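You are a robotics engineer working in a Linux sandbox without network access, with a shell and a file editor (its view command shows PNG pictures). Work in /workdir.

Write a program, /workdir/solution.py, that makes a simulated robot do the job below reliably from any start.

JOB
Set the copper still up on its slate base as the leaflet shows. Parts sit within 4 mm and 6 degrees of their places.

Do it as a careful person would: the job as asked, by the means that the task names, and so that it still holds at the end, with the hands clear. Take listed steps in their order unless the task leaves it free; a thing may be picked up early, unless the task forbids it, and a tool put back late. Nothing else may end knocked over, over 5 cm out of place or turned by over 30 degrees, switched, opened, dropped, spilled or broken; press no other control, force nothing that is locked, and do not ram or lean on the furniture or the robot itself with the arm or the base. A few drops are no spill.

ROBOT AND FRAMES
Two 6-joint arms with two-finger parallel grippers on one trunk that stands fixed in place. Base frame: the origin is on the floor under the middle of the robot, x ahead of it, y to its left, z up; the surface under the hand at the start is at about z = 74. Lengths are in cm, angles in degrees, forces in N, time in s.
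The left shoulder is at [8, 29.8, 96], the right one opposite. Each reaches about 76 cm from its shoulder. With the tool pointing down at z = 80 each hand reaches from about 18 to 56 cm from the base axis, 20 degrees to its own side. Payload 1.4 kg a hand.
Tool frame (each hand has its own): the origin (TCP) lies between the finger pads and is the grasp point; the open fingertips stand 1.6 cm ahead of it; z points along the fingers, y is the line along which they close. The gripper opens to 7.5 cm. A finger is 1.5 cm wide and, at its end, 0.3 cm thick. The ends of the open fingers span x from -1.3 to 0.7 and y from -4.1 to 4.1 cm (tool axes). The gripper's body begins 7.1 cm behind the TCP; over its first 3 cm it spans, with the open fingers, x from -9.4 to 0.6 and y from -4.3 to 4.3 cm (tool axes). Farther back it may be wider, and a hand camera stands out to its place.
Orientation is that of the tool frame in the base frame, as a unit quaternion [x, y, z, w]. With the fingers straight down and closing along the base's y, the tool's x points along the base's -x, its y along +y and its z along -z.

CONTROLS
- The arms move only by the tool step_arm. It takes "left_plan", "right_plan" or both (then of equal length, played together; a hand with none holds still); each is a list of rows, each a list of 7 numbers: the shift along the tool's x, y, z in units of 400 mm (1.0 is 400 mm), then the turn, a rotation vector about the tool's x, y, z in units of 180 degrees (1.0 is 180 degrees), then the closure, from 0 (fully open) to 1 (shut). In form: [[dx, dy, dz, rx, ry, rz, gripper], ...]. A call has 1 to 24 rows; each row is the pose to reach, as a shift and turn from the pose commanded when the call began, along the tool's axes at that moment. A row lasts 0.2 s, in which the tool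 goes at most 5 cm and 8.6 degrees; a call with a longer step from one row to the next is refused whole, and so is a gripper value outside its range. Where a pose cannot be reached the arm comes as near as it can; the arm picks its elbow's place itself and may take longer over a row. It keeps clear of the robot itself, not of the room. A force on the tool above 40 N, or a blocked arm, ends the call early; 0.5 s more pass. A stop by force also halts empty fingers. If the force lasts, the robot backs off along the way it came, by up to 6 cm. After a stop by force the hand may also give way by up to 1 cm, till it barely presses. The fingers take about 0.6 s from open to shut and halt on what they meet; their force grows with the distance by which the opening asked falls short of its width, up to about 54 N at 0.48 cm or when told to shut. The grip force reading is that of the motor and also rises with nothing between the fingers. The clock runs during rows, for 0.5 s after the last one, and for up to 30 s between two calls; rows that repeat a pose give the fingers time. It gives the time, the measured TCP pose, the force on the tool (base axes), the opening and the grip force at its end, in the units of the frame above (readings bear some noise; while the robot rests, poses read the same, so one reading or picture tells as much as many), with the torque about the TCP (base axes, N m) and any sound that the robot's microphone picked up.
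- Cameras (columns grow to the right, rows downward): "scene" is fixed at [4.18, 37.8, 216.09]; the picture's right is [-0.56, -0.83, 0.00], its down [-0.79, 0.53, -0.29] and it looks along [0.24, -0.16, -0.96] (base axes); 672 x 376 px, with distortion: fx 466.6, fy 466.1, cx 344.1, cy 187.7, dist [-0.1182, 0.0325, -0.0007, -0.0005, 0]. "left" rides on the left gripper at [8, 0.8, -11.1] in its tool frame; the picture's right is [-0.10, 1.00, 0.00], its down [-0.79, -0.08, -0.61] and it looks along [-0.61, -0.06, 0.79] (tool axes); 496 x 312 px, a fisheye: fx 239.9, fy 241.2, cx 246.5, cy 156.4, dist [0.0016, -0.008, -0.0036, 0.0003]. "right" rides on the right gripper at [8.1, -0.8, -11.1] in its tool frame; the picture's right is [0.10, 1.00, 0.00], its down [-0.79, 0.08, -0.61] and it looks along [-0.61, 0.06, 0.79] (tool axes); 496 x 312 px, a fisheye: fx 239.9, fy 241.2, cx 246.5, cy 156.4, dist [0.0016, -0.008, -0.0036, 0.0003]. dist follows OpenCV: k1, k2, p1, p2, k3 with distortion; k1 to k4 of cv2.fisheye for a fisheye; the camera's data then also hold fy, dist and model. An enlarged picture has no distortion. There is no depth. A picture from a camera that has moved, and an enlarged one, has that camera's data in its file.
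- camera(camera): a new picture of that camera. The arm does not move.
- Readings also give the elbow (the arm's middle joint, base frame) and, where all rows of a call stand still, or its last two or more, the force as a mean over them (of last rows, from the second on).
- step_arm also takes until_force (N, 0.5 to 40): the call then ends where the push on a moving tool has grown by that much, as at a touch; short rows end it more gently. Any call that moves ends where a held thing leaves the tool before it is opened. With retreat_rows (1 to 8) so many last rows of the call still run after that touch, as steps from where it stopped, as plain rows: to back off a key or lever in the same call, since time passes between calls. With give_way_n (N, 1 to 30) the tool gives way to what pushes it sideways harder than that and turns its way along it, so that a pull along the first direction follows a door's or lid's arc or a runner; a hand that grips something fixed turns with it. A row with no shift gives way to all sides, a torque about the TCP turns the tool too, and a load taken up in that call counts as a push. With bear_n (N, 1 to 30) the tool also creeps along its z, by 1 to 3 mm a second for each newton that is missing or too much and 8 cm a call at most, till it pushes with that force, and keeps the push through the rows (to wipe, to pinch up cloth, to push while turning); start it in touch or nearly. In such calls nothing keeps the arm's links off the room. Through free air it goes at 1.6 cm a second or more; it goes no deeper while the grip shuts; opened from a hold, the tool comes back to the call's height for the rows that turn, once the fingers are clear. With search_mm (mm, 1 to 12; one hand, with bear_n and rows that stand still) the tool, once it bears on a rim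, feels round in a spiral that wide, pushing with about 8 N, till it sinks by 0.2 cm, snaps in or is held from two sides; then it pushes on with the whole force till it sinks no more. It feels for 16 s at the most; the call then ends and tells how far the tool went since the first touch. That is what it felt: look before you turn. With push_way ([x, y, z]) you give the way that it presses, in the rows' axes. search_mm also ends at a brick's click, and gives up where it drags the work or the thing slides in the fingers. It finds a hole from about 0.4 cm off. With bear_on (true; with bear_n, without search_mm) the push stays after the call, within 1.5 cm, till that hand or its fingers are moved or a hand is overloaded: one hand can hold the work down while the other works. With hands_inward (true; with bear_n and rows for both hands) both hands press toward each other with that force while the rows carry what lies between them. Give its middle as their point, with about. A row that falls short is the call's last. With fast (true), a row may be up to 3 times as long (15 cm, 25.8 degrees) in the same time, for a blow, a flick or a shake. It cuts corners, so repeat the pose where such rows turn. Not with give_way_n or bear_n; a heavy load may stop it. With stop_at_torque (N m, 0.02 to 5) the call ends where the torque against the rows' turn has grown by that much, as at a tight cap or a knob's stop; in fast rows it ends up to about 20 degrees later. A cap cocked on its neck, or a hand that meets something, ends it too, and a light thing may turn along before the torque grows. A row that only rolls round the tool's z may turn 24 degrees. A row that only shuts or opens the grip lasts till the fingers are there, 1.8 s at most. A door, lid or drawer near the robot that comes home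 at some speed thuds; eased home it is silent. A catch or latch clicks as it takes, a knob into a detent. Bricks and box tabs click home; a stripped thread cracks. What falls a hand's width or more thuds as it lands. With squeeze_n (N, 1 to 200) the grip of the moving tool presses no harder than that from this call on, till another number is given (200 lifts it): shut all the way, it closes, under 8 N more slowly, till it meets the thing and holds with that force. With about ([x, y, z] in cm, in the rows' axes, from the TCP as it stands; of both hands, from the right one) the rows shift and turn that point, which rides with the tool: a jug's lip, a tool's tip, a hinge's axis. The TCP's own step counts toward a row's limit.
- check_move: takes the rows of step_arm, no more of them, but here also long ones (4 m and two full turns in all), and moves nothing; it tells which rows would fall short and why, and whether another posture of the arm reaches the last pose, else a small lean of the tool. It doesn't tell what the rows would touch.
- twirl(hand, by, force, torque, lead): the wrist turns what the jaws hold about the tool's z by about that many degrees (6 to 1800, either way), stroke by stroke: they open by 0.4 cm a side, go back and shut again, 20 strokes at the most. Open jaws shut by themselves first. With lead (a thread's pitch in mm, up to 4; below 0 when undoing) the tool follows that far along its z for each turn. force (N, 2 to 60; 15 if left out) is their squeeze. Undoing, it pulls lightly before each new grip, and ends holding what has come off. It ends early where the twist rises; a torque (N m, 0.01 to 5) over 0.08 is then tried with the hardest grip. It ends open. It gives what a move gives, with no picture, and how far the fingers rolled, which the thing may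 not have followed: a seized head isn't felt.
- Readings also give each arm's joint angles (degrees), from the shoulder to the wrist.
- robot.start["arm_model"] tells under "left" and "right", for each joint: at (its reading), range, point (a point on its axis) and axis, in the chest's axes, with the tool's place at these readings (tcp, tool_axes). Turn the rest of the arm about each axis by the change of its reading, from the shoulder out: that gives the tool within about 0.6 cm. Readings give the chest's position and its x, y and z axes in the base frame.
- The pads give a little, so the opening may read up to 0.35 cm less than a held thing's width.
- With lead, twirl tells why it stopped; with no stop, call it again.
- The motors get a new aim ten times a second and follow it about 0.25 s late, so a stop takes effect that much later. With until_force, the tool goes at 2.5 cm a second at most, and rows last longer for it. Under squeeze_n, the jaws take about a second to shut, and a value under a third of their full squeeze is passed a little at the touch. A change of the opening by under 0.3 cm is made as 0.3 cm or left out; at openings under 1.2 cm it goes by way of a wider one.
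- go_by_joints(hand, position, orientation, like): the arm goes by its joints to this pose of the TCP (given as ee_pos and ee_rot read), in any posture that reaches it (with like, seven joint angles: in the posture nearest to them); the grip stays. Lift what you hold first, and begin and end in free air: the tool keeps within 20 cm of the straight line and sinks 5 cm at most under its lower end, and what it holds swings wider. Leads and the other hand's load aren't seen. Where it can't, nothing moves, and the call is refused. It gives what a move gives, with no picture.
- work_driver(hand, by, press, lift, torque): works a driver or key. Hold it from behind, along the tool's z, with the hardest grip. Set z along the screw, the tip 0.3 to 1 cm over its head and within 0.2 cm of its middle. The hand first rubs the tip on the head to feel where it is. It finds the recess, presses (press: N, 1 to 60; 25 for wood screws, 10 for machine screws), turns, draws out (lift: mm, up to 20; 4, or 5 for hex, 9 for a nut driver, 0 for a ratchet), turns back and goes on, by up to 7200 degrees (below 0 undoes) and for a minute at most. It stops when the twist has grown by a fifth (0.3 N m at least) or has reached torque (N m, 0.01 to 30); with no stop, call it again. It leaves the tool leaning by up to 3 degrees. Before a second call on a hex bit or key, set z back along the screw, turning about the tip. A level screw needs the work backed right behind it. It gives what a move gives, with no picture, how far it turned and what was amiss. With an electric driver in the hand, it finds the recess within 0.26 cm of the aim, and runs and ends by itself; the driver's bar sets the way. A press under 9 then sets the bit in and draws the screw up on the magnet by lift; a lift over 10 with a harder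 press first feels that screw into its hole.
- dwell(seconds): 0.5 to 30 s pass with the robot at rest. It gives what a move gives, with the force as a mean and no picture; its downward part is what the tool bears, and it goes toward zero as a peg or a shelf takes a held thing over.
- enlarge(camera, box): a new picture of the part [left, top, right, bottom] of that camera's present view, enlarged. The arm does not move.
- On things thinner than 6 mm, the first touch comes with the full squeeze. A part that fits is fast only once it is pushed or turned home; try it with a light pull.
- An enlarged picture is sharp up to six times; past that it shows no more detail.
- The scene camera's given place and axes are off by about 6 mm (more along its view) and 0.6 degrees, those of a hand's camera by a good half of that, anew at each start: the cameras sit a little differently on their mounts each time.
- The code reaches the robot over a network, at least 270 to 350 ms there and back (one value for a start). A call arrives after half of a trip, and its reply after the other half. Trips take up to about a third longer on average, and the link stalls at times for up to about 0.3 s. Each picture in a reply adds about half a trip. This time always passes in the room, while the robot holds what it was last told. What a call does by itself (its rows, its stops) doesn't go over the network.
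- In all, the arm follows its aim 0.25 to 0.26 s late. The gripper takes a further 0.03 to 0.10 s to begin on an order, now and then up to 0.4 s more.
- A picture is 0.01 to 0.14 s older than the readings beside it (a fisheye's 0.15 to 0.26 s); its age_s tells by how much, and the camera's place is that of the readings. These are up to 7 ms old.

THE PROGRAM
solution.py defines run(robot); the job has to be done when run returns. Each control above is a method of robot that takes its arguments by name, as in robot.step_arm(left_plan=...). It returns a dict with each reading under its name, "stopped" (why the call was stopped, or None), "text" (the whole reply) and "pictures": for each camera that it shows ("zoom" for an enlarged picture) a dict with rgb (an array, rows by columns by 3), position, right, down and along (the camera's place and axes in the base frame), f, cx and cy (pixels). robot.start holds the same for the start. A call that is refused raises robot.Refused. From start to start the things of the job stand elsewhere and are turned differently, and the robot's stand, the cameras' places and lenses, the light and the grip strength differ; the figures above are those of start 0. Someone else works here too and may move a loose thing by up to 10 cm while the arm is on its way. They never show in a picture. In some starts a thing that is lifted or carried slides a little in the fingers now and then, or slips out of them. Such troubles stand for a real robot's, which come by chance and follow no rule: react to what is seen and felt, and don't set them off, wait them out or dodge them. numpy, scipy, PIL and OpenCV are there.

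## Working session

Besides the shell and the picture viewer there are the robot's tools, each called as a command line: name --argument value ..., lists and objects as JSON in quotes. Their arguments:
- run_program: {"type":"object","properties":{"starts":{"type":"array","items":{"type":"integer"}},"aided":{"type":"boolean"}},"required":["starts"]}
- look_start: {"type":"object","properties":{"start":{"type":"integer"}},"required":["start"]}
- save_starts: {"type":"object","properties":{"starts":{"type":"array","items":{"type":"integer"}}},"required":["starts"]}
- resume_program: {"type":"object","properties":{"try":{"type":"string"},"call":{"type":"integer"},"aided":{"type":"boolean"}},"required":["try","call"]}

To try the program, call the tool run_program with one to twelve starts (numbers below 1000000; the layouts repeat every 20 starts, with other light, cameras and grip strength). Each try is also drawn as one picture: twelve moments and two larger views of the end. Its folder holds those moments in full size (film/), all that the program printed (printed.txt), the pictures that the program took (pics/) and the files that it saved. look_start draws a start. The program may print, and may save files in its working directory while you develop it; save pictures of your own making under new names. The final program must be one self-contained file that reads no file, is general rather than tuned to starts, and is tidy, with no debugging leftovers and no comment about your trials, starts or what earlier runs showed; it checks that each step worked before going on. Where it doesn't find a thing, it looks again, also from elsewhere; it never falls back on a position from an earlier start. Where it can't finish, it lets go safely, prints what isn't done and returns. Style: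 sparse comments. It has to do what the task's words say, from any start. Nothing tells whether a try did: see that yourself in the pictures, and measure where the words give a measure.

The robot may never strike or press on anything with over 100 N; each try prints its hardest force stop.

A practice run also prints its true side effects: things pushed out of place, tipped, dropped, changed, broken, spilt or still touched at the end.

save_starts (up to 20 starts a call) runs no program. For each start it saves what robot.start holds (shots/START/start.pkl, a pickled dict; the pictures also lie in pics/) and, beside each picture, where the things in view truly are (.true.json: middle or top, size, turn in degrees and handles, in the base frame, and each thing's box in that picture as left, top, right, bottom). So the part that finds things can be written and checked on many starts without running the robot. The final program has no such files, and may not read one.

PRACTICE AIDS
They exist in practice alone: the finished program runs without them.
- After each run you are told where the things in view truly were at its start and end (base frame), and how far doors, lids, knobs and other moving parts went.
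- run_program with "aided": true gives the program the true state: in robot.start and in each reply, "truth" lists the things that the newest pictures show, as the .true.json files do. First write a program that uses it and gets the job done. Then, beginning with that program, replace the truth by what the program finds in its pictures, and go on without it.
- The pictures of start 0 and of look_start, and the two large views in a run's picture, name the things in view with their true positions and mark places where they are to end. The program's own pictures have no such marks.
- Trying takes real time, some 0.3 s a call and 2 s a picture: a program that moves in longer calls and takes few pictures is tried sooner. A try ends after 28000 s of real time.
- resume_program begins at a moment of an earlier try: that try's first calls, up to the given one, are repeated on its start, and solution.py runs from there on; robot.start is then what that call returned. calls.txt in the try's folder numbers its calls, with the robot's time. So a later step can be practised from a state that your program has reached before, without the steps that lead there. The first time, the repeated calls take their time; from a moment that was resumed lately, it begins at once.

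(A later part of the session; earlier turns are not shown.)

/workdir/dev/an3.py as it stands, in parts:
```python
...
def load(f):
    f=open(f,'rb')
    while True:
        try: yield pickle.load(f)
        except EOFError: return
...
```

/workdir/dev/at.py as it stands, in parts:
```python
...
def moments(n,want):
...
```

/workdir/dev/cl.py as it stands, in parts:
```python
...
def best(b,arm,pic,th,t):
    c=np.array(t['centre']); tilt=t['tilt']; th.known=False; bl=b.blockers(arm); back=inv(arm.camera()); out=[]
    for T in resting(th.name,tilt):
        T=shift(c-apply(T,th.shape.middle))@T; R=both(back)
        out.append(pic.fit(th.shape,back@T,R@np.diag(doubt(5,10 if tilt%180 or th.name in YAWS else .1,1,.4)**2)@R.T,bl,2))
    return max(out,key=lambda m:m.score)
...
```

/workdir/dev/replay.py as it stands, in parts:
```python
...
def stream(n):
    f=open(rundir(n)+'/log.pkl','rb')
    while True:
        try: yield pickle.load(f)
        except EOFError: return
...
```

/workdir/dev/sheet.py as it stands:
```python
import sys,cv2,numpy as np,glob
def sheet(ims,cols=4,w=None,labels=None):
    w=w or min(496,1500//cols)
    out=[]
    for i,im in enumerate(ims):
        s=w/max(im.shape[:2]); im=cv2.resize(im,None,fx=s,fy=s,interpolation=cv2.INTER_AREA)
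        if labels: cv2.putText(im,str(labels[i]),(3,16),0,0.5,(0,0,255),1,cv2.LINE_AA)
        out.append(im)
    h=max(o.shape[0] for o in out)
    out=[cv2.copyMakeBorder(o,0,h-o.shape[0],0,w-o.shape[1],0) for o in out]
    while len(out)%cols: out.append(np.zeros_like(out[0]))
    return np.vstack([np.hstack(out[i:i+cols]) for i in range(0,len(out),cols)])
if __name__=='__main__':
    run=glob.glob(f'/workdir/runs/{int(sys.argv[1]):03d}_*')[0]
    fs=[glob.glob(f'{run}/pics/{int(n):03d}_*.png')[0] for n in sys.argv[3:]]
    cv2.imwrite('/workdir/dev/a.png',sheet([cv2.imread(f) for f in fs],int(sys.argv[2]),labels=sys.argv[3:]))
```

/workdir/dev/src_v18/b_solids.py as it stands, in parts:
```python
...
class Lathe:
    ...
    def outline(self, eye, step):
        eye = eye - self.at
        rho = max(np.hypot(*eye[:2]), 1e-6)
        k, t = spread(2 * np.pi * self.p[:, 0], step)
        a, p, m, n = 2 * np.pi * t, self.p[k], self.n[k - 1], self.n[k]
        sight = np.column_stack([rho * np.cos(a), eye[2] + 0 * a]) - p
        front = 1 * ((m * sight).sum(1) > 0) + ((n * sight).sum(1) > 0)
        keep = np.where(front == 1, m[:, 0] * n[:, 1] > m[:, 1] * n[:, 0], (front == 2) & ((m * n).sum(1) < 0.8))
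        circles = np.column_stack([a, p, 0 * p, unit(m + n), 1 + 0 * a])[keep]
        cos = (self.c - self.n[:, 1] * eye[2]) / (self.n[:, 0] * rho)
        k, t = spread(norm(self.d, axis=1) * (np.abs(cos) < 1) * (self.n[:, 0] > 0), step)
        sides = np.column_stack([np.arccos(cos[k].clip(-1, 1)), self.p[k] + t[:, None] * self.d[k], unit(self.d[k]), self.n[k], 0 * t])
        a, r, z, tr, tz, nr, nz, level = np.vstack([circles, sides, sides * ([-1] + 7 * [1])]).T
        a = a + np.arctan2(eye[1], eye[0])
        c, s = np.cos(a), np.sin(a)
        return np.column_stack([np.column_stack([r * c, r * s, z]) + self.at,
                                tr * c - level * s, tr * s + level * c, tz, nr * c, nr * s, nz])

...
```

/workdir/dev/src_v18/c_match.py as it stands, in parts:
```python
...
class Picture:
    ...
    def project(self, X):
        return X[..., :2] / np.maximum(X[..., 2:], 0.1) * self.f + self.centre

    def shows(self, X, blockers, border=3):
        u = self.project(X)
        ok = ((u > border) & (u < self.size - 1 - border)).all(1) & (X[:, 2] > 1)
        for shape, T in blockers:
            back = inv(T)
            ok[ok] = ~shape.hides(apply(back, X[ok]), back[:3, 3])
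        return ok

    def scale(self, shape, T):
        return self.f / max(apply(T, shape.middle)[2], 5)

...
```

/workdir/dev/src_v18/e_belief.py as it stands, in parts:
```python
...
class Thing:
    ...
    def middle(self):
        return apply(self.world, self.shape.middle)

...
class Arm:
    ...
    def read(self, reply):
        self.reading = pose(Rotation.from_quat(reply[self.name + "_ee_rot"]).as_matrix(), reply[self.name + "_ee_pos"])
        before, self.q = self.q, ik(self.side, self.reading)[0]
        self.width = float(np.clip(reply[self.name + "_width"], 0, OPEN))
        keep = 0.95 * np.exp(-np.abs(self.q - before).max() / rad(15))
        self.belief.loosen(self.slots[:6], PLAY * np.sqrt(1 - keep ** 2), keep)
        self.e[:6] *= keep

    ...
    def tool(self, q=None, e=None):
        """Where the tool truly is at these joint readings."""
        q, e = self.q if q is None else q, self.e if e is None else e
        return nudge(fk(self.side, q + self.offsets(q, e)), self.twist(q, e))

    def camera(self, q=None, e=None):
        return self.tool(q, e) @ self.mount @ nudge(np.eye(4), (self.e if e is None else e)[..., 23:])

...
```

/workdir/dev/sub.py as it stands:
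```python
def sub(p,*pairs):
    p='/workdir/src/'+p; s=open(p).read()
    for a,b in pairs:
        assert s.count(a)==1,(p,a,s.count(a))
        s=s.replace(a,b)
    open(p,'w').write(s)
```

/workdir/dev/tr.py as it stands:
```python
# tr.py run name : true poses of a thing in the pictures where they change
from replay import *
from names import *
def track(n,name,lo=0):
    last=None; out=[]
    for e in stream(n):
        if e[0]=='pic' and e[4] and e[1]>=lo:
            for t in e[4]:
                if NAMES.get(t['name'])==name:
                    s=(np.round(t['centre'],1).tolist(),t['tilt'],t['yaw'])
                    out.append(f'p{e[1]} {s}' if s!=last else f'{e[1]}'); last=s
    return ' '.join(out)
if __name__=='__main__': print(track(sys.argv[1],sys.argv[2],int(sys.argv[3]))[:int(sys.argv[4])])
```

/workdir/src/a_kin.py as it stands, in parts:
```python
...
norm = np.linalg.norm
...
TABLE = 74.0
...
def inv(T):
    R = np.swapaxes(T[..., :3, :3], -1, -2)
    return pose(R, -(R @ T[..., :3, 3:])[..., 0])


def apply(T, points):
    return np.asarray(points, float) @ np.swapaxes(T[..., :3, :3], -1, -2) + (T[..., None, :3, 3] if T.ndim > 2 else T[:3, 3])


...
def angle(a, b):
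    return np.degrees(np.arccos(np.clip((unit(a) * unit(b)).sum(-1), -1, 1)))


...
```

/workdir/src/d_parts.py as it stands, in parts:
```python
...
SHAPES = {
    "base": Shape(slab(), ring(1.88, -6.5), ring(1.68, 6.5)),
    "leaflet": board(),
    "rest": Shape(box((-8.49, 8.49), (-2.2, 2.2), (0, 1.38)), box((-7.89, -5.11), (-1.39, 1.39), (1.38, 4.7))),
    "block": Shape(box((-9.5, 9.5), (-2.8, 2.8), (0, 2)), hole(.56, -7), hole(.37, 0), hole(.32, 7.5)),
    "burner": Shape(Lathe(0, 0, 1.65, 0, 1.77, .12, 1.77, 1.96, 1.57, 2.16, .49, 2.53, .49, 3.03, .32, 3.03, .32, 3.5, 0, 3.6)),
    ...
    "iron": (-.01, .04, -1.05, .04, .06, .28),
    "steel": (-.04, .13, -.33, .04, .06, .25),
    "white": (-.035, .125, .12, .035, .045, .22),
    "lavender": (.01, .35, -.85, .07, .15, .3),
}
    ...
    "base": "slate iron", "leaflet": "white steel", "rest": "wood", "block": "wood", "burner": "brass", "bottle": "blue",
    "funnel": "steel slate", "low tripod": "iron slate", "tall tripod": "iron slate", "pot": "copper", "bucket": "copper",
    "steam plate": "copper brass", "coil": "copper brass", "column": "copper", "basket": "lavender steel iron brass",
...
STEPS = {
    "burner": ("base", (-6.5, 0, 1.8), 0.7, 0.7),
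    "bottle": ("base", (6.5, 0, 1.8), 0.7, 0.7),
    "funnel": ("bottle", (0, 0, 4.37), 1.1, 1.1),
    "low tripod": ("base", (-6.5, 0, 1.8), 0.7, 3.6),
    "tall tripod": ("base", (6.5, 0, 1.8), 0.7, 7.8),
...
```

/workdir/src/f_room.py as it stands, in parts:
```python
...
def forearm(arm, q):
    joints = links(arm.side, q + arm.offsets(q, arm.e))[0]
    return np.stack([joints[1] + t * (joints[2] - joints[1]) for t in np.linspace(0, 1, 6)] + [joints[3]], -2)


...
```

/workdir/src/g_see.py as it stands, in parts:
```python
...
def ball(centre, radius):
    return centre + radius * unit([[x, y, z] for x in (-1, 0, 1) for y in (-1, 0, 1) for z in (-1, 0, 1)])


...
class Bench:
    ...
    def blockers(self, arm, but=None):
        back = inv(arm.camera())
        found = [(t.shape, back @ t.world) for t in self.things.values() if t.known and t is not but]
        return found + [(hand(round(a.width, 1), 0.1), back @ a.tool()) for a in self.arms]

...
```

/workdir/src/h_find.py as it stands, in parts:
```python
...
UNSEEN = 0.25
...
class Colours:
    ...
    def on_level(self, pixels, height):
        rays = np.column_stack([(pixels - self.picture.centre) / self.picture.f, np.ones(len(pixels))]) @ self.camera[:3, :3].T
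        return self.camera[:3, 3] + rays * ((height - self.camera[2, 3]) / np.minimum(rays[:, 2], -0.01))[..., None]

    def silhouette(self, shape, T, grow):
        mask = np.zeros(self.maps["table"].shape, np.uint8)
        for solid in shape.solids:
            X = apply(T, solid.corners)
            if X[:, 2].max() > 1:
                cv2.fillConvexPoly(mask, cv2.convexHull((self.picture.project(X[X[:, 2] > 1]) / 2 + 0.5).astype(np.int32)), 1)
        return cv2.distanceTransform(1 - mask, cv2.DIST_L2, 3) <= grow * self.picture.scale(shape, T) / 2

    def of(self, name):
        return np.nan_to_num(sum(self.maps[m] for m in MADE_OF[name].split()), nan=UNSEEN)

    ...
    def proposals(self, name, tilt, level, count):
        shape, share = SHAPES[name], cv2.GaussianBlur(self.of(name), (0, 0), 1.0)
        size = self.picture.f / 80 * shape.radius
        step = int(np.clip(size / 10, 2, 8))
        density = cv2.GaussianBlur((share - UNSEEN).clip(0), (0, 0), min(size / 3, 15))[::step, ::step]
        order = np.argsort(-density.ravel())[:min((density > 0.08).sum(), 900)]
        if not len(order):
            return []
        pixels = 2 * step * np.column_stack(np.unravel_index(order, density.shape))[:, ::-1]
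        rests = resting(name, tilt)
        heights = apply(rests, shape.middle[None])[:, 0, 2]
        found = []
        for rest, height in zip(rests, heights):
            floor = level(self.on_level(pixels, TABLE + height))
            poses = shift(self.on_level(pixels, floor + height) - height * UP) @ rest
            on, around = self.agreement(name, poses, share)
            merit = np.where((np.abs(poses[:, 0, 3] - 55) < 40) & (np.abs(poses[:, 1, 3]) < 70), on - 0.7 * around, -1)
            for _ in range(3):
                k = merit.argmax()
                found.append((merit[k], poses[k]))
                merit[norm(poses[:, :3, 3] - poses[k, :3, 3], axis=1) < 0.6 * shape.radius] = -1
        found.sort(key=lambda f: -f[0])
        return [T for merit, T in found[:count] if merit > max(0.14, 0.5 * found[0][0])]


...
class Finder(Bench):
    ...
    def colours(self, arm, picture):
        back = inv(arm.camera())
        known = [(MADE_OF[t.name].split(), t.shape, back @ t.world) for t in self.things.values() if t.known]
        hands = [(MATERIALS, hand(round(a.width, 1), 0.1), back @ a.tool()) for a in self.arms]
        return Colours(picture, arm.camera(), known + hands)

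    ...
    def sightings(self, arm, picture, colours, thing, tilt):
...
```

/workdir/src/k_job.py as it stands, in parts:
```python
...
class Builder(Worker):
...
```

View /workdir/dev/a.png

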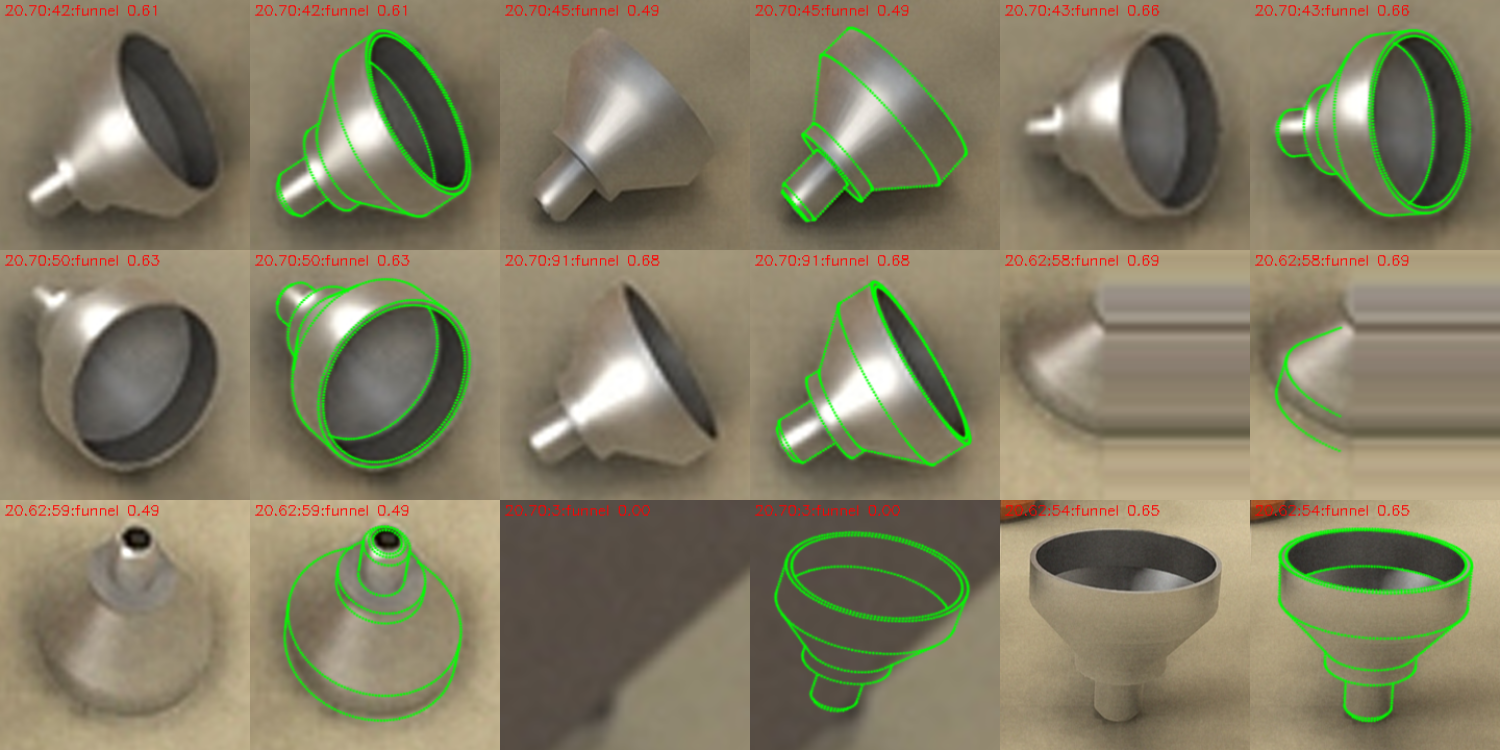

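```bash
cd /workdir/dev; cat > fc.py <<'E'
from cl import *
def tone_of(col):
    p=col.picture; tone = np.log(cv2.pyrDown(p.rgb) + 6) @ np.float32([[1, 0, 0], [-1, -1, 1], [0, 1, 0]])
    t=col.maps['table']>0.9
    x, y, _ = col.on_level(2 * np.argwhere(tone[..., 0] < np.inf)[::7, ::-1], TABLE).T
    near = tone.reshape(-1, 3)[::7][np.argsort(np.maximum(np.abs(x - 45) / 21, np.abs(y) / 55).clip(1), kind="stable")[:max(800, ((np.abs(x - 45) < 21) & (np.abs(y) < 55)).sum())]]
    return tone-np.median(near[near[:, 2] > np.percentile(near[:, 2], 80) - 0.6], 0)
ims=[]
for a in '20.70:42 20.70:45 20.70:43 20.70:50 20.70:91 20.70:100 20.62:59 20.62:60 20.62:62 20.62:77'.split():
    n,k=a.split(':')
    for k,b,arm,pic,tru in moments(n,[int(k)]):
        th=b.things['funnel']; m=best(b,arm,pic,th,tru['funnel']); col=b.colours(arm,pic); t=tone_of(col)
        ins=col.silhouette(th.shape,m.T,0); out=col.silhouette(th.shape,m.T,2)&~col.silhouette(th.shape,m.T,.4)
        print(a,'in',np.percentile(t[ins],[20,50,80],axis=0).T.round(2).tolist(),'out',np.percentile(t[out],[10,50,90],axis=0).T.round(2).tolist())
        c=pic.project(apply(m.T,th.shape.middle))/2; r=int(pic.scale(th.shape,m.T)*2.5)
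        for im in (t[...,1]*800+100,np.nan_to_num(col.maps['table'])*255,col.of('funnel')*255):
            ims.append(cv2.cvtColor(cv2.resize(cv2.getRectSubPix(im.clip(0,255).astype('u1'),(2*r,2*r),tuple(c)),(160,160)),cv2.COLOR_GRAY2BGR)[::-1,::-1].copy())
cv2.imwrite('a.png',sheet(ims,9))
E
rm -f a.png; python3 fc.py
python3 - <<'E'
import sys; sys.path.insert(0,'/workdir/src')
from d_parts import *
for n,s in SHAPES.items():
    for l in s.solids:
        if isinstance(l,Lathe):
            a=angle(np.roll(l.n,1,0),l.n)
            o=[(tuple(p.tolist()),round(x)) for p,x in zip(l.p,a) if 25<x<56 and p[0]>0]
            if o: print(n,o)
E
```

```text
20.70:42 in [[-0.06, -0.02, 0.0], [0.03, 0.1, 0.15], [-0.68, -0.27, 0.01]] out [[-0.01, -0.0, 0.01], [-0.01, 0.01, 0.02], [-0.19, -0.04, 0.01]]
20.70:45 in [[-0.07, -0.02, 0.0], [0.02, 0.09, 0.18], [-0.28, -0.12, 0.15]] out [[-0.02, -0.01, 0.01], [-0.01, 0.02, 0.03], [-0.1, -0.03, 0.03]]
20.70:43 in [[-0.05, -0.02, 0.01], [0.04, 0.11, 0.15], [-0.6, -0.33, -0.06]] out [[-0.01, 0.01, 0.02], [-0.01, 0.01, 0.02], [-0.15, 0.0, 0.06]]
20.70:50 in [[-0.06, -0.04, -0.01], [0.05, 0.11, 0.15], [-0.61, -0.31, -0.09]] out [[-0.01, 0.0, 0.02], [-0.02, 0.0, 0.01], [-0.18, 0.02, 0.07]]
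20.70:91 in [[-0.07, -0.02, -0.0], [0.03, 0.07, 0.17], [-0.46, -0.23, 0.09]] out [[-0.02, -0.02, -0.0], [0.01, 0.02, 0.03], [-0.12, -0.02, 0.02]]
20.70:100 in [[-0.07, -0.02, -0.01], [0.01, 0.03, 0.16], [-0.33, -0.15, 0.02]] out [[-0.01, -0.01, 0.0], [-0.01, 0.0, 0.02], [-0.16, -0.04, 0.02]]
20.62:59 in [[-0.01, 0.0, 0.01], [0.0, 0.02, 0.08], [-0.43, -0.33, -0.27]] out [[-0.0, 0.0, 0.02], [-0.03, -0.01, -0.0], [-0.23, -0.06, -0.02]]
20.62:60 in [[-0.02, -0.01, 0.01], [0.03, 0.06, 0.09], [-0.31, -0.23, -0.16]] out [[-0.01, 0.0, 0.01], [-0.02, -0.0, 0.01], [-0.19, -0.04, 0.09]]
20.62:62 in [[-0.03, -0.01, 0.01], [0.01, 0.05, 0.1], [-0.35, -0.26, -0.12]] out [[-0.0, 0.0, 0.01], [-0.02, -0.01, 0.0], [-0.16, -0.01, 0.03]]
20.62:77 in [[-0.02, -0.0, 0.01], [0.0, 0.02, 0.08], [-0.45, -0.32, -0.26]] out [[-0.0, 0.0, 0.01], [-0.03, -0.01, 0.0], [-0.23, -0.06, -0.01]]
base [((2.48, 2.35), 28), ((2.03, 2.5), 45), ((1.88, 2.35), 45)]
base [((2.48, 2.35), 28), ((1.8299999999999998, 2.5), 45), ((1.68, 2.35), 45)]
block [((0.66, 1.91), 48)]
block [((0.47, 1.91), 48)]
block [((0.42000000000000004, 1.91), 48)]
burner [((1.65, 0.0), 45), ((1.77, 0.12), 45), ((1.77, 1.96), 45), ((1.57, 2.16), 26)]
bottle [((1.52, 0.0), 45), ((1.58, 0.06), 45), ((1.38, 4.07), 36), ((0.84, 4.45), 55), ((0.67, 5.44), 53), ((0.54, 5.27), 37)]
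funnel [((0.37, 0.0), 50), ((0.47, 0.12), 40), ((0.89, 1.38), 40), ((1.79, 2.45), 40), ((1.68, 2.47), 41), ((0.29, 0.87), 41)]
low tripod [((2.72, 0.0), 32)]
low tripod [((2.49, 5.4), 45), ((2.34, 5.25), 45)]
tall tripod [((2.72, 0.0), 32)]
tall tripod [((2.49, 9.8), 45), ((2.34, 9.65), 45)]
pot [((3.1, 0.69), 43), ((3.87, 1.42), 29), ((3.87, 4.06), 27), ((2.8, 5.18), 44)]
steam plate [((0.54, 1.5000000000000002), 50), ((0.65, 1.6300000000000001), 40), ((0.65, 2.6), 48), ((0.54, 2.7), 42)]
coil [((0.29, 0.25), 29)]
coil [((0.29, 7.0), 55), ((0.84, 7.8), 35), ((0.71, 9.8), 53), ((0.56, 9.6), 37)]
basket [((2.44, 0.19), 32)]
basket [((0.54, 3.3199999999999994), 50), ((0.65, 3.4499999999999993), 40), ((0.65, 4.42), 48), ((0.54, 4.52), 42)]
dome [((0.85, 4.63), 44), ((0.55, 5.54), 33)]
pipe [((0.43, 7.2), 41), ((0.29, 7.08), 49)]
thermometer [((0.24, 0.19), 32), ((1.48, 1.39), 43), ((1.6, 1.5), 47), ((1.43, 2.7), 33)]
```

View /workdir/dev/a.png

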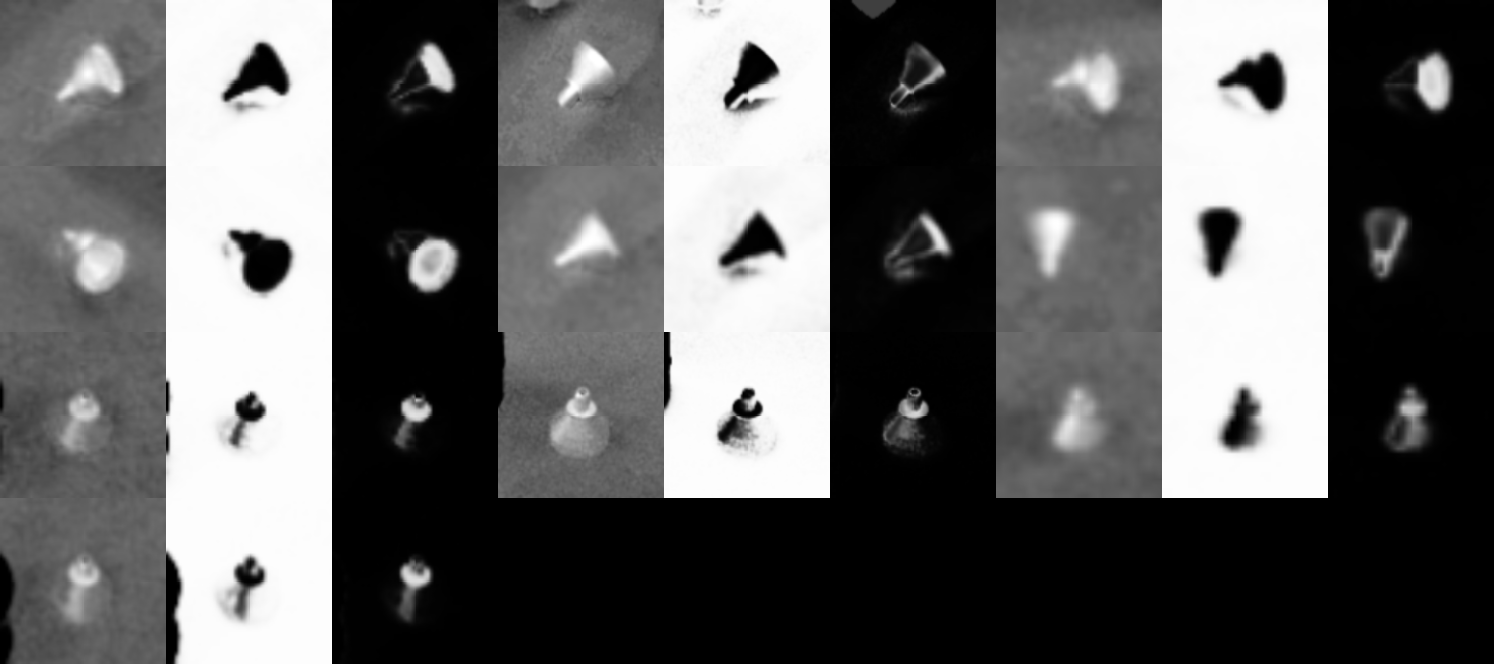

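```bash
cd /workdir/dev; cp -r ../src src_v20; python3 - <<'E'
from sub import sub
sub('d_parts.py',('''    "steel": (-.04, .13, -.33, .04, .06, .25),
''','''    "steel": (-.04, .13, -.33, .04, .06, .25),
    "sheen": (-.005, .055, -.25, .02, .022, .16),
'''),('"funnel": "steel slate"','"funnel": "steel slate white sheen"'))
sub('b_solids.py',('((m * n).sum(1) < 0.8))','((m * n).sum(1) < np.where(n[:, 0] < 0, 0.8, 0.755)))'))
E
python3 at.py 20.70 funnel 42 102; python3 at.py 20.62 funnel 57 120
```

```text
42 d42 t0[1] t180[1] t60[12]: m0.80 s0.70 on0.67 sp0.17 sh1.0
43 d49 t0[1] t180[1] t60[9]: m0.83 s0.71 on0.69 sp0.16 sh1.0
45 d26 t0[2] t180[3] t60[12]: m0.70 s0.67 on0.59 sp0.20 sh1.0
46 d49 t0[3] t180[3] t60[12]
50 d44 t0[1] t180[1] t60[12]: m0.85 s0.65 on0.70 sp0.09 sh1.0
60 d59 t0[0] t180[0] t60[0]
61 d44 t0[1] t180[1] t60[12]: m0.80 s0.65 on0.67 sp0.12 sh1.0
70 d58 t0[2] t180[3] t60[12]: m0.48 s0.40 on0.62 sp0.17 sh1.0
73 d59 t0[0] t180[0] t60[0]
78 d46 t0[1] t180[1] t60[12]: m0.53 s0.44 on0.66 sp0.17 sh1.0
81 d43 t0[1] t180[1] t60[10]: m0.83 s0.64 on0.73 sp0.11 sh1.0
91 d42 t0[1] t180[1] t60[12]: m0.45 s0.44 on0.69 sp0.26 sh1.0
93 d45 t0[1] t180[1] t60[12]: m0.83 s0.66 on0.72 sp0.11 sh1.0
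94 d60 t0[0] t180[0] t60[0]
100 d57 t0[2] t180[1] t60[6]: m0.49 s0.41 on0.65 sp0.18 sh1.0
57 d50 t0[0] t180[1]: m0.73 s0.55 on0.53 sp0.03 sh1.0 t60[3]: m0.52 s0.44 on0.32 sp0.05 sh1.0
59 d44 t0[0] t180[0] t60[0]
60 d27 t0[1] t180[1]: m0.77 s0.55 on0.63 sp0.03 sh1.0 t60[5]
62 d66 t0[0] t180[0] t60[0]
76 d62 t0[2] t180[2]: m0.67 s0.68 on0.32 sp0.14 sh0.9 t60[12]: m0.51 s0.51 on0.38 sp0.15 sh1.0
77 d40 t0[0] t180[0] t60[0]
78 d26 t0[0] t180[1]: m0.77 s0.56 on0.62 sp0.03 sh1.0 t60[2]
90 d56 t0[0] t180[0] t60[0]
92 d42 t0[0] t180[0] t60[0]
93 d26 t0[1] t180[1]: m0.68 s0.49 on0.59 sp0.04 sh1.0 t60[0]
94 d62 t0[3] t180[3]: m0.82 s0.69 on0.57 sp0.10 sh1.0 t60[12]: m0.63 s0.51 on0.61 sp0.12 sh1.0
97 d60 t0[0] t180[0] t60[0]
109 d43 t0[0] t180[0] t60[0]
110 d27 t0[2] t180[3]: m0.72 s0.52 on0.60 sp0.03 sh1.0 t60[12]
```

```bash
cd /workdir/dev; cat > fs.py <<'E'
from cl import *
ims=[]
for a in sys.argv[1:]:
    n,k=a.split(':')
    for k,b,arm,pic,tru in moments(n,[int(k)]):
        b.things['funnel'].known=False; col=b.colours(arm,pic)
        ims.append(cv2.resize(pic.rgb.astype('u1')[::-1,::-1,::-1],(360,240)))
        ims.append(cv2.cvtColor(cv2.resize((col.of('funnel')*255).clip(0,255).astype('u1'),(360,240)),cv2.COLOR_GRAY2BGR)[::-1,::-1].copy())
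cv2.imwrite('a.png',sheet(ims,4))
E
rm -f a.png; python3 fs.py 20.62:59 20.62:77 20.62:92 20.62:62 20.70:46 20.70:60
```

```text
(no output)
```

View /workdir/dev/a.png

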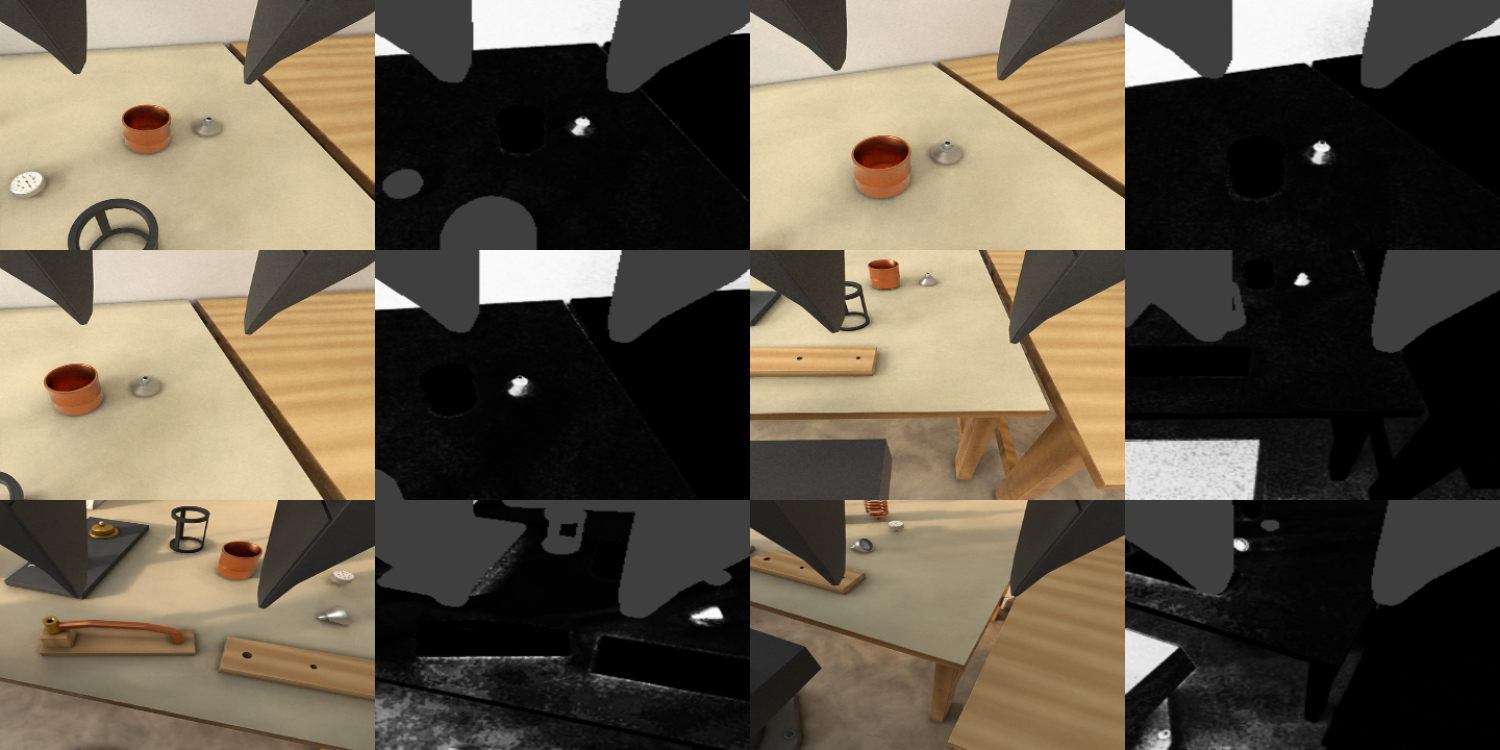

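```bash
cd /workdir/dev; python3 - <<'E'
from sub import sub
sub('h_find.py',('''        density = cv2.GaussianBlur((share - UNSEEN).clip(0), (0, 0), min(size / 3, 15))[::step, ::step]
        order = np.argsort(-density.ravel())[:min((density > 0.08).sum(), 900)]
''','''        density = cv2.GaussianBlur((share - UNSEEN).clip(0), (0, 0), min(size / 3, 15))
        density = (density - (name in STEPS) * cv2.blur(density, (int(3 * size) | 1,) * 2))[::step, ::step]
        order = np.argsort(-density.ravel())[:min((density > 0.06).sum(), 900)]
'''))
E
cat > reg.py <<'E'
# reg.py srcdir out : true and false sightings in the first pictures of logged runs
import sys,os,pickle
src=sys.argv[1]; sys.path.insert(0,src); import k_job
from at import *
out=[]
for n in '20.61 20.62 20.63 20.64 20.69 20.70 20.73 20.74 20.78 20.79 18.45 18.56'.split():
    for k,b,arm,pic,tru in moments(n,range(4,13)):
        for name in ('funnel','thermometer','low tripod','basket','steam plate','pipe','dome'):
            th=b.things[name]; was=th.known; th.known=False
            col=b.colours(arm,pic); c=np.array(tru[name]['centre']) if name in tru else np.zeros(3)
            vis=name in tru and pic.shows(apply(inv(arm.camera()),ball(c,2)),b.blockers(arm),5).mean()>.9
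            ss=[s for tilt in b.tilts[name] for s in b.sightings(arm,pic,col,th,tilt)]
            g=[s for s in ss if norm((s.middle-c)[:2])<4.5]; f=[s for s in ss if s not in g]
            bg=max(g,key=lambda s:s.merit,default=None); bf=max(f,key=lambda s:s.merit,default=None)
            what=bf and min(tru,key=lambda t:norm((np.array(tru[t]['centre'])-bf.middle)[:2])) if tru else None
            out.append((n,k,name,vis,bg.merit if bg else 0,bg and bg.tilt,bf.merit if bf else 0,what,bf and what and norm((np.array(tru[what]['centre'])-bf.middle)[:2]))); th.known=was
pickle.dump(out,open(sys.argv[2],'wb'))
E
(time python3 reg.py /workdir/src r_new.pkl) 2>&1 | tail -4 & python3 reg.py /workdir/dev/src_v20 r_old.pkl; wait
cat > regs.py <<'E'
import pickle,numpy as np,sys
for f in sys.argv[1:]:
    o=pickle.load(open(f,'rb')); print(f)
    for name in dict.fromkeys(x[2] for x in o):
        v=np.array([x[4] for x in o if x[2]==name and x[3]]); fl=sorted([(round(x[6],2),x[7],round(x[8] or 0),x[0],x[1]) for x in o if x[2]==name and x[6]>.56],key=lambda x:-x[0])
        print(' ',name,len(v),'found',(v>.56).mean().round(2),'>.74',(v>.74).mean().round(2),'median',np.median(v).round(2),'tilted',sum(bool(x[5]) for x in o if x[2]==name and x[3]),'false',len(fl),[tuple(map(str,x)) for x in fl[:3]])
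E
python3 regs.py r_old.pkl r_new.pkl
```

```text
real	2m11.010s
user	2m7.951s
sys	0m1.724s
r_old.pkl
  funnel 28 found 0.75 >.74 0.39 median 0.69 tilted 3 false 2 [('0.62', 'pot', '31', '20.63', '4'), ('0.6', 'pot', '37', '20.63', '7')]
  thermometer 18 found 0.78 >.74 0.72 median 0.85 tilted 4 false 10 [('0.93', 'funnel', '1', '20.63', '8'), ('0.92', 'funnel', '1', '20.74', '9'), ('0.8', 'bottle', '2', '20.61', '12')]
  low tripod 31 found 0.65 >.74 0.65 median 0.88 tilted 0 false 0 []
  basket 29 found 0.97 >.74 0.72 median 0.78 tilted 0 false 1 [('0.59', 'tall tripod', '24', '20.64', '4')]
  steam plate 23 found 1.0 >.74 1.0 median 1.04 tilted 0 false 1 [('0.61', 'base', '8', '20.74', '11')]
  pipe 22 found 0.77 >.74 0.73 median 1.0 tilted 0 false 2 [('0.69', 'column', '8', '20.63', '5'), ('0.61', 'basket', '6', '20.61', '8')]
  dome 24 found 1.0 >.74 1.0 median 1.0 tilted 0 false 4 [('0.77', 'column', '3', '20.63', '5'), ('0.62', 'bucket', '3', '18.56', '5'), ('0.6', 'coil', '2', '20.63', '11')]
r_new.pkl
  funnel 28 found 0.89 >.74 0.79 median 0.81 tilted 4 false 5 [('0.67', 'thermometer', '0', '18.56', '12'), ('0.66', 'thermometer', '2', '20.74', '8'), ('0.65', 'thermometer', '2', '20.62', '11')]
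  thermometer 18 found 0.83 >.74 0.83 median 0.84 tilted 3 false 11 [('0.91', 'funnel', '1', '20.74', '9'), ('0.8', 'bottle', '2', '20.61', '12'), ('0.76', 'funnel', '2', '20.73', '8')]
  low tripod 31 found 0.84 >.74 0.84 median 0.91 tilted 0 false 0 []
  basket 29 found 1.0 >.74 0.79 median 0.79 tilted 0 false 1 [('0.61', 'tall tripod', '24', '20.64', '4')]
  steam plate 23 found 1.0 >.74 1.0 median 1.04 tilted 0 false 1 [('0.59', 'base', '8', '20.74', '11')]
  pipe 22 found 0.77 >.74 0.73 median 0.99 tilted 0 false 2 [('0.69', 'column', '8', '20.63', '5'), ('0.61', 'basket', '6', '20.61', '8')]
  dome 24 found 1.0 >.74 1.0 median 1.0 tilted 0 false 4 [('0.77', 'column', '3', '20.63', '5'), ('0.62', 'bucket', '3', '18.56', '5'), ('0.6', 'coil', '2', '20.63', '11')]
```

```bash
cd /workdir/dev; grep -n "sighted\|p9 \|p8 \|p10 " ../runs/020_start74/log.txt | head -40; cat > id.py <<'E'
from at import *
n=sys.argv[1]
for k,b,arm,pic,tru in moments(n,[int(x) for x in sys.argv[2].split(',')]):
    for name in sys.argv[3:]: b.things[name].known=False
    col=b.colours(arm,pic)
    for name in sys.argv[3:]:
        print(k,name,tru.get(name,{}).get('centre'),tru.get(name,{}).get('tilt'),[(s.tilt,round(float(s.merit),2),round(float(s.match.score),2),s.middle.round(1).tolist()) for tilt in b.tilts[name] for s in b.sightings(arm,pic,col,b.things[name],tilt) if s.merit>.6][:5])
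E
python3 id.py 20.74 8,9 funnel thermometer;python3 id.py 18.56 12 funnel thermometer
```

```text
4:     sighted base 0 1.02 0.00 1.00 0 62.57 -1.21 73.24
6:     sighted pipe 0 1.06 0.00 1.00 0 42.50 9.12 77.96
7:     sighted bottle 0 0.93 0.00 1.00 0 77.83 -24.61 76.33
8:     sighted coil 0 0.88 0.00 1.00 0 48.82 -30.76 78.69
9:     sighted thermometer 46 0.85 0.00 0.56 0 79.62 25.70 73.74
10:     sighted rest 0 0.83 0.00 1.00 0 42.50 9.45 76.42
11:     sighted basket 0 0.80 0.00 1.00 0 50.64 5.85 75.92
12:     sighted tall tripod 0 0.79 0.00 0.91 0 48.66 -12.25 78.80
15:     sighted dome 0 0.99 0.00 1.00 0 56.88 38.43 76.69
16:     sighted pot 0 0.95 0.51 1.00 0 64.33 54.34 77.22
17:     sighted low tripod 0 0.95 0.00 0.93 0 48.63 28.30 76.82
18:     sighted block 0 0.58 0.00 0.81 0 93.62 -62.16 75.51
19:     sighted leaflet 0 0.46 0.00 0.96 0 80.08 40.75 87.77
20:     sighted funnel 60 0.45 0.00 1.00 0 99.18 54.28 75.80
21:     sighted thermometer 46 0.45 0.00 1.00 0 75.26 61.32 74.75
24:     sighted steam plate 0 1.04 0.00 0.97 0 40.10 49.14 75.65
25:     sighted column 0 0.82 0.67 1.00 0 38.48 34.32 76.87
26:     sighted thermometer 46 0.56 0.00 1.00 0 83.72 21.37 73.80
29:     sighted burner 0 1.04 0.00 1.00 0 55.02 57.13 75.84
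30:     sighted funnel 60 0.50 0.00 0.36 0 92.38 64.24 75.56
33:     sighted block 0 1.26 0.00 1.00 0 40.09 -25.47 75.10
34:     sighted bucket 0 0.95 0.72 1.00 0 35.35 -42.31 77.37
36:   p8 c17 base:79 basket:54 tall t:69 rest:65 pipe:91 bottle:71 base:80
37:     sighted thermometer 46 0.83 0.00 1.00 0 57.61 -21.43 74.81
38:   p8 c17
39:   p9 c19 coil:60
40:     sighted funnel 60 0.88 0.85 1.00 0 60.68 -29.66 74.93
41:   p9 c19
42:   p10 c21 bottle:69 coil:56 tall t:64 base:78
43:     sighted funnel 0 0.83 0.00 1.00 0 59.02 -30.29 75.59
44:   p10 c21
46:     sighted thermometer 0 1.01 0.00 1.00 1 56.70 -21.08 75.29
71:     sighted dome 0 0.62 0.00 0.63 0 79.73 31.48 76.91
78:     sighted thermometer 0 0.58 0.00 1.00 0 62.21 -7.79 77.11
465:     sighted dome 0 0.97 0.00 1.00 0 61.98 29.76 76.73
466:     sighted leaflet 0 0.89 0.00 0.46 0 79.49 39.82 87.37
469:     sighted dome 0 1.06 0.00 1.00 1 61.88 30.16 76.66
8 funnel [58.7, -29.1, 75.6] 0 [(60, 0.65, 0.4, [58.3, -21.4, 75.2]), (60, 0.63, 0.43, [57.4, -21.8, 75.2]), (60, 0.66, 0.41, [58.3, -21.3, 75.3]), (60, 0.6, 0.4, [57.8, -20.3, 74.5])]
8 thermometer [56.3, -20.1, 75.3] 0 [(0, 0.81, 0.56, [57.6, -21.1, 74.4]), (46, 0.77, 0.53, [57.1, -21.3, 75.1]), (46, 0.76, 0.52, [57.2, -21.3, 75.0]), (46, 0.84, 0.58, [57.5, -20.6, 74.9]), (46, 0.8, 0.52, [57.5, -21.4, 74.9])]
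9 funnel [58.7, -29.1, 75.6] 0 [(0, 0.89, 0.66, [59.2, -30.3, 75.0]), (0, 0.89, 0.67, [59.2, -30.3, 75.0]), (60, 0.94, 0.63, [60.7, -29.7, 74.9]), (60, 0.76, 0.45, [60.8, -30.0, 74.8]), (60, 0.73, 0.43, [60.5, -30.3, 75.2])]
9 thermometer [56.3, -20.1, 75.3] 0 [(0, 0.88, 0.68, [58.8, -30.3, 76.0]), (0, 0.91, 0.7, [58.5, -30.5, 76.5]), (0, 0.85, 0.65, [58.8, -30.3, 76.0]), (46, 0.66, 0.47, [59.8, -30.7, 74.8]), (46, 0.71, 0.53, [59.7, -30.8, 75.3])]
12 funnel [38.7, 1.7, 75.6] 0 [(0, 0.67, 0.5, [58.0, -25.2, 74.9]), (60, 0.61, 0.44, [59.8, -25.7, 75.2])]
12 thermometer [57.9, -25.5, 75.3] 0 [(0, 0.88, 0.69, [58.0, -25.3, 75.3]), (46, 0.79, 0.55, [58.0, -25.5, 75.2]), (46, 0.76, 0.5, [58.1, -25.9, 74.9]), (46, 0.72, 0.48, [58.2, -25.9, 74.7])]
```

```bash
cd /workdir/dev; grep -n "PICK pipe\|PLACE pipe\|STOP\|TROUBLE" ../runs/020_start64/log.txt | tail -42 | head -16 | cut -c1-220; cat > bl.py <<'E'
from at import *
n=sys.argv[1]; last=None; k=0
for e in stream(n):
    if e[0]=='state': last=e[2]
    if e[0]=='step' and e[3]['stopped'] and 'blocked' in e[3]['stopped']:
        r=e[3]; s=last; side=s['arm']; k+=1
        if k>2: break
        b=Builder(type('R',(),dict(start=next(stream(n))[1]))); arm=b.arms[side=='right']; arm.e=s['e']; arm.read(r); arm.e=s['e']
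        print(e[1],r['stopped'],'\n q',np.degrees(arm.q).round(0),'tool',arm.tool()[:3,3].round(1),'z',arm.tool()[:3,2].round(2),'y',arm.tool()[:3,1].round(2))
        print(forearm(arm,arm.q).round(1).tolist()); print({m:T[:3,3].round(1).tolist() for m,T in s['things'].items() if m in('rest','base','pipe','block','thermometer','leaflet')}); print(r[side+'_elbow'],r[side+'_contact_force'])
E
python3 bl.py 20.64; ls ../runs/020_start64 ../runs/020_start64/film
```

```text
574:TROUBLE induced t=1289 c634
584:PICK pipe left tilt 88 t=1306 c643 cpu 101
590:PLACE pipe left on None t=1337 c653
605:PICK pipe left tilt 88 t=1364 c669 cpu 103
617:PLACE pipe left on rest t=1396 c685
659:  STOP call 736: stopped in row 7 (left hand): the arm was blocked (forearm on something outside); the commanded pose is now the measured one | 't: 1485.1\nleft_ee_pos: [34.14, 21.33, 83.25]\nleft_ee_rot: [0.711, 0.0
660:TROUBLE stopped in row 7 (left hand): the arm was blocked (forearm on something outside); the commanded pose is now the measured one t=1485 c736
661:PLACE pipe left on rest t=1486 c737
700:  STOP call 783: stopped in row 7 (left hand): the arm was blocked (forearm on something outside); the commanded pose is now the measured one | 't: 1561.2\nleft_ee_pos: [34.98, 21.79, 83.51]\nleft_ee_rot: [0.712, 0.0
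701:TROUBLE stopped in row 7 (left hand): the arm was blocked (forearm on something outside); the commanded pose is now the measured one t=1561 c783
702:PLACE pipe left on rest t=1562 c784
724:  STOP call 809: stopped in row 9 (left hand): the arm was blocked (forearm on something outside); the commanded pose is now the measured one | 't: 1605.0\nleft_ee_pos: [34.7, 21.68, 83.22]\nleft_ee_rot: [0.708, 0.05
725:TROUBLE stopped in row 9 (left hand): the arm was blocked (forearm on something outside); the commanded pose is now the measured one t=1605 c809
726:PLACE pipe left on rest t=1606 c810
765:  STOP call 854: stopped in row 7 (left hand): the arm was blocked (forearm on something outside); the commanded pose is now the measured one | 't: 1671.1\nleft_ee_pos: [34.75, 21.71, 83.27]\nleft_ee_rot: [0.708, 0.0
766:TROUBLE stopped in row 7 (left hand): the arm was blocked (forearm on something outside); the commanded pose is now the measured one t=1671 c854
736 stopped in row 7 (left hand): the arm was blocked (forearm on something outside); the commanded pose is now the measured one 
 q [33. 46. 65. 60. 47. 75.] tool [41.6  5.2 89.7] z [-0.28  0.66 -0.69] y [-0.91 -0.42 -0.03]
[[23.3, -18.1, 114.4], [27.4, -15.3, 113.8], [31.5, -12.4, 113.2], [35.6, -9.6, 112.6], [39.8, -6.8, 112.0], [43.9, -3.9, 111.4], [45.0, -3.1, 104.1]]
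{'base': [60.1, 15.8, 73.9], 'leaflet': [85.2, 43.4, 74.1], 'rest': [39.9, 16.2, 74.0], 'block': [40.0, -14.8, 74.0], 'pipe': [34.6, 19.7, 77.3], 'thermometer': [48.7, -36.6, 74.0]}
[23.49, -18.5, 114.39] [-0.5, -0.6, 0.3]
783 stopped in row 7 (left hand): the arm was blocked (forearm on something outside); the commanded pose is now the measured one 
 q [33. 60. 38. 81. 47. 86.] tool [43.1  6.  89.4] z [-0.37  0.6  -0.71] y [-0.84 -0.54 -0.02]
[[26.6, -15.9, 109.0], [30.7, -13.0, 109.5], [34.9, -10.2, 110.0], [39.0, -7.4, 110.4], [43.2, -4.5, 110.9], [47.3, -1.7, 111.3], [47.6, -1.5, 104.0]]
{'base': [60.1, 15.8, 73.9], 'leaflet': [85.2, 43.3, 74.1], 'rest': [39.7, 16.2, 74.0], 'block': [39.9, -14.9, 74.0], 'pipe': [35.3, 20.2, 77.6], 'thermometer': [48.6, -36.6, 74.0]}
[26.8, -16.28, 108.99] [-0.7, -0.6, 0.7]
../runs/020_start64:
calls.txt
film
film.png
log.pkl
log.txt
pics
printed.txt
solution.py

../runs/020_start64/film:
00_0s.png
01_51s.png
02_107s.png
03_220s.png
04_348s.png
05_545s.png
06_750s.png
07_926s.png
08_1144s.png
09_1572s.png
10_1936s.png
11_2337s.png
```

```bash
cd /workdir/dev; sed -i "s/if e\[0\]=='state': last=e\[2\]/if e[0]=='state' and e[2]['arm']=='left': last=e[2]/" bl.py; python3 bl.py 20.64; sed -n 584,660p ../runs/020_start64/log.txt | cut -c1-110 | grep -v "^   p" | head -50
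```

```text
736 stopped in row 7 (left hand): the arm was blocked (forearm on something outside); the commanded pose is now the measured one 
 q [ 18.  61. 123.  81. -81.  90.] tool [34.4 21.2 83.2] z [ 0.16 -0.99 -0.02] y [-0.05 -0.03  1.  ]
[[29.7, 38.3, 108.7], [30.5, 38.6, 103.7], [31.3, 38.9, 98.8], [32.1, 39.2, 93.8], [32.9, 39.4, 88.8], [33.7, 39.7, 83.8], [26.8, 37.3, 83.1]]
{'base': [60.1, 15.8, 73.9], 'leaflet': [85.2, 43.4, 74.1], 'rest': [39.9, 16.2, 74.0], 'block': [40.0, -14.8, 74.0], 'pipe': [34.6, 19.7, 77.3], 'thermometer': [48.7, -36.6, 74.0]}
[29.9, 37.9, 108.71] [-0.1, -1.0, 0.5]
783 stopped in row 7 (left hand): the arm was blocked (forearm on something outside); the commanded pose is now the measured one 
 q [ 19.  61. 121.  82. -82.  88.] tool [35.2 21.7 83.5] z [ 0.18 -0.98 -0.02] y [-0.1  -0.04  0.99]
[[29.7, 38.4, 108.7], [30.6, 38.8, 103.8], [31.5, 39.1, 98.8], [32.5, 39.4, 93.9], [33.4, 39.8, 88.9], [34.3, 40.1, 84.0], [27.4, 37.6, 83.1]]
{'base': [60.1, 15.8, 73.9], 'leaflet': [85.2, 43.3, 74.1], 'rest': [39.8, 16.2, 74.0], 'block': [39.9, -14.9, 74.0], 'pipe': [35.3, 20.2, 77.6], 'thermometer': [48.6, -36.6, 74.0]}
[29.89, 38.09, 108.58] [0.2, -0.1, 1.7]
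PICK pipe left tilt 88 t=1306 c643 cpu 101
     appr 0.16 -0.10 0.04
     closed 1.12 1.20
PLACE pipe left on None t=1337 c653
     hover 1.00 0.26 0.51 0.41
     hover 1.00 0.15 0.65 0.25
     hover 1.00 0.10 0.77 0.15
     hover 0.55 0.20 0.46 0.40
     lower 0.10 0.14 0.14 0.40
     placed pipe 29.96 -18.04 91.21
     plan pipe 36.42
PICK pipe left tilt 88 t=1364 c669 cpu 103
     appr -0.21 0.20 -0.29
     appr -0.27 0.07 -0.15
     appr -0.23 0.02 -0.08
     appr -0.06 -0.06 -0.09
     closed 1.09 1.20
PLACE pipe left on rest t=1396 c685
     hover 2.00 0.39 3.46 2.01
     hover 2.00 0.30 3.36 2.54
     hover 2.00 0.33 3.38 2.21
     hover 2.00 0.33 3.30 2.39
     hover 2.00 0.32 3.34 2.34
     hover 1.55 0.34 3.35 3.05
     hover 1.55 0.29 3.37 3.73
     hover 1.55 0.33 3.36 3.26
     hover 1.55 0.29 3.40 3.88
     hover 1.55 0.28 3.31 3.48
     lower 0.45 0.41 3.41 6.59
     hover 1.55 0.45 3.29 3.74
     hover 1.55 0.46 3.43 5.09
     hover 1.55 0.35 3.44 4.14
     hover 1.55 0.37 3.44 3.79
     hover 1.55 0.40 3.51 5.25
     lower 0.45 0.36 3.66 6.11
  STOP call 736: stopped in row 7 (left hand): the arm was blocked (forearm on something outside); the command
TROUBLE stopped in row 7 (left hand): the arm was blocked (forearm on something outside); the commanded pose i
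```

View /workdir/runs/020_start64/film/09_1572s.png

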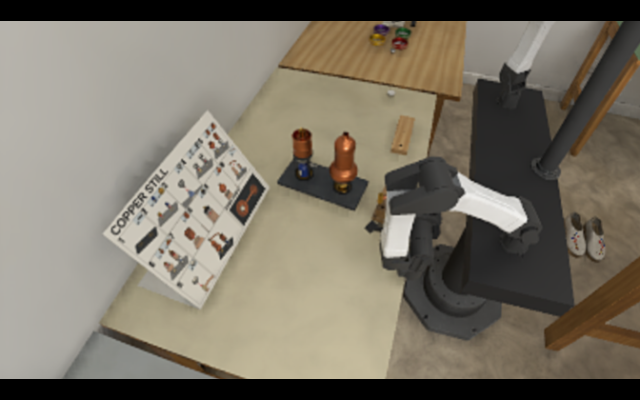

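```bash
cd /workdir/dev; python3 - <<'E'
import cv2,numpy as np
d='/workdir/runs/020_start64/'
f=cv2.imread(d+'film.png'); print(f.shape)
a=cv2.imread(d+'film/09_1572s.png'); b=cv2.imread(d+'film/08_1144s.png'); c=cv2.imread(d+'film/10_1936s.png'); s=cv2.imread('/workdir/start0/pics/000_scene.png')
o=[cv2.resize(x[130:330,340:560],None,fx=3,fy=3,interpolation=cv2.INTER_CUBIC) for x in (a,c)]
cv2.imwrite('a.png',np.hstack(o))
cv2.imwrite('b.png',f[-int(f.shape[0]*.45):])
E
```

```text
(1000, 1280, 3)
```

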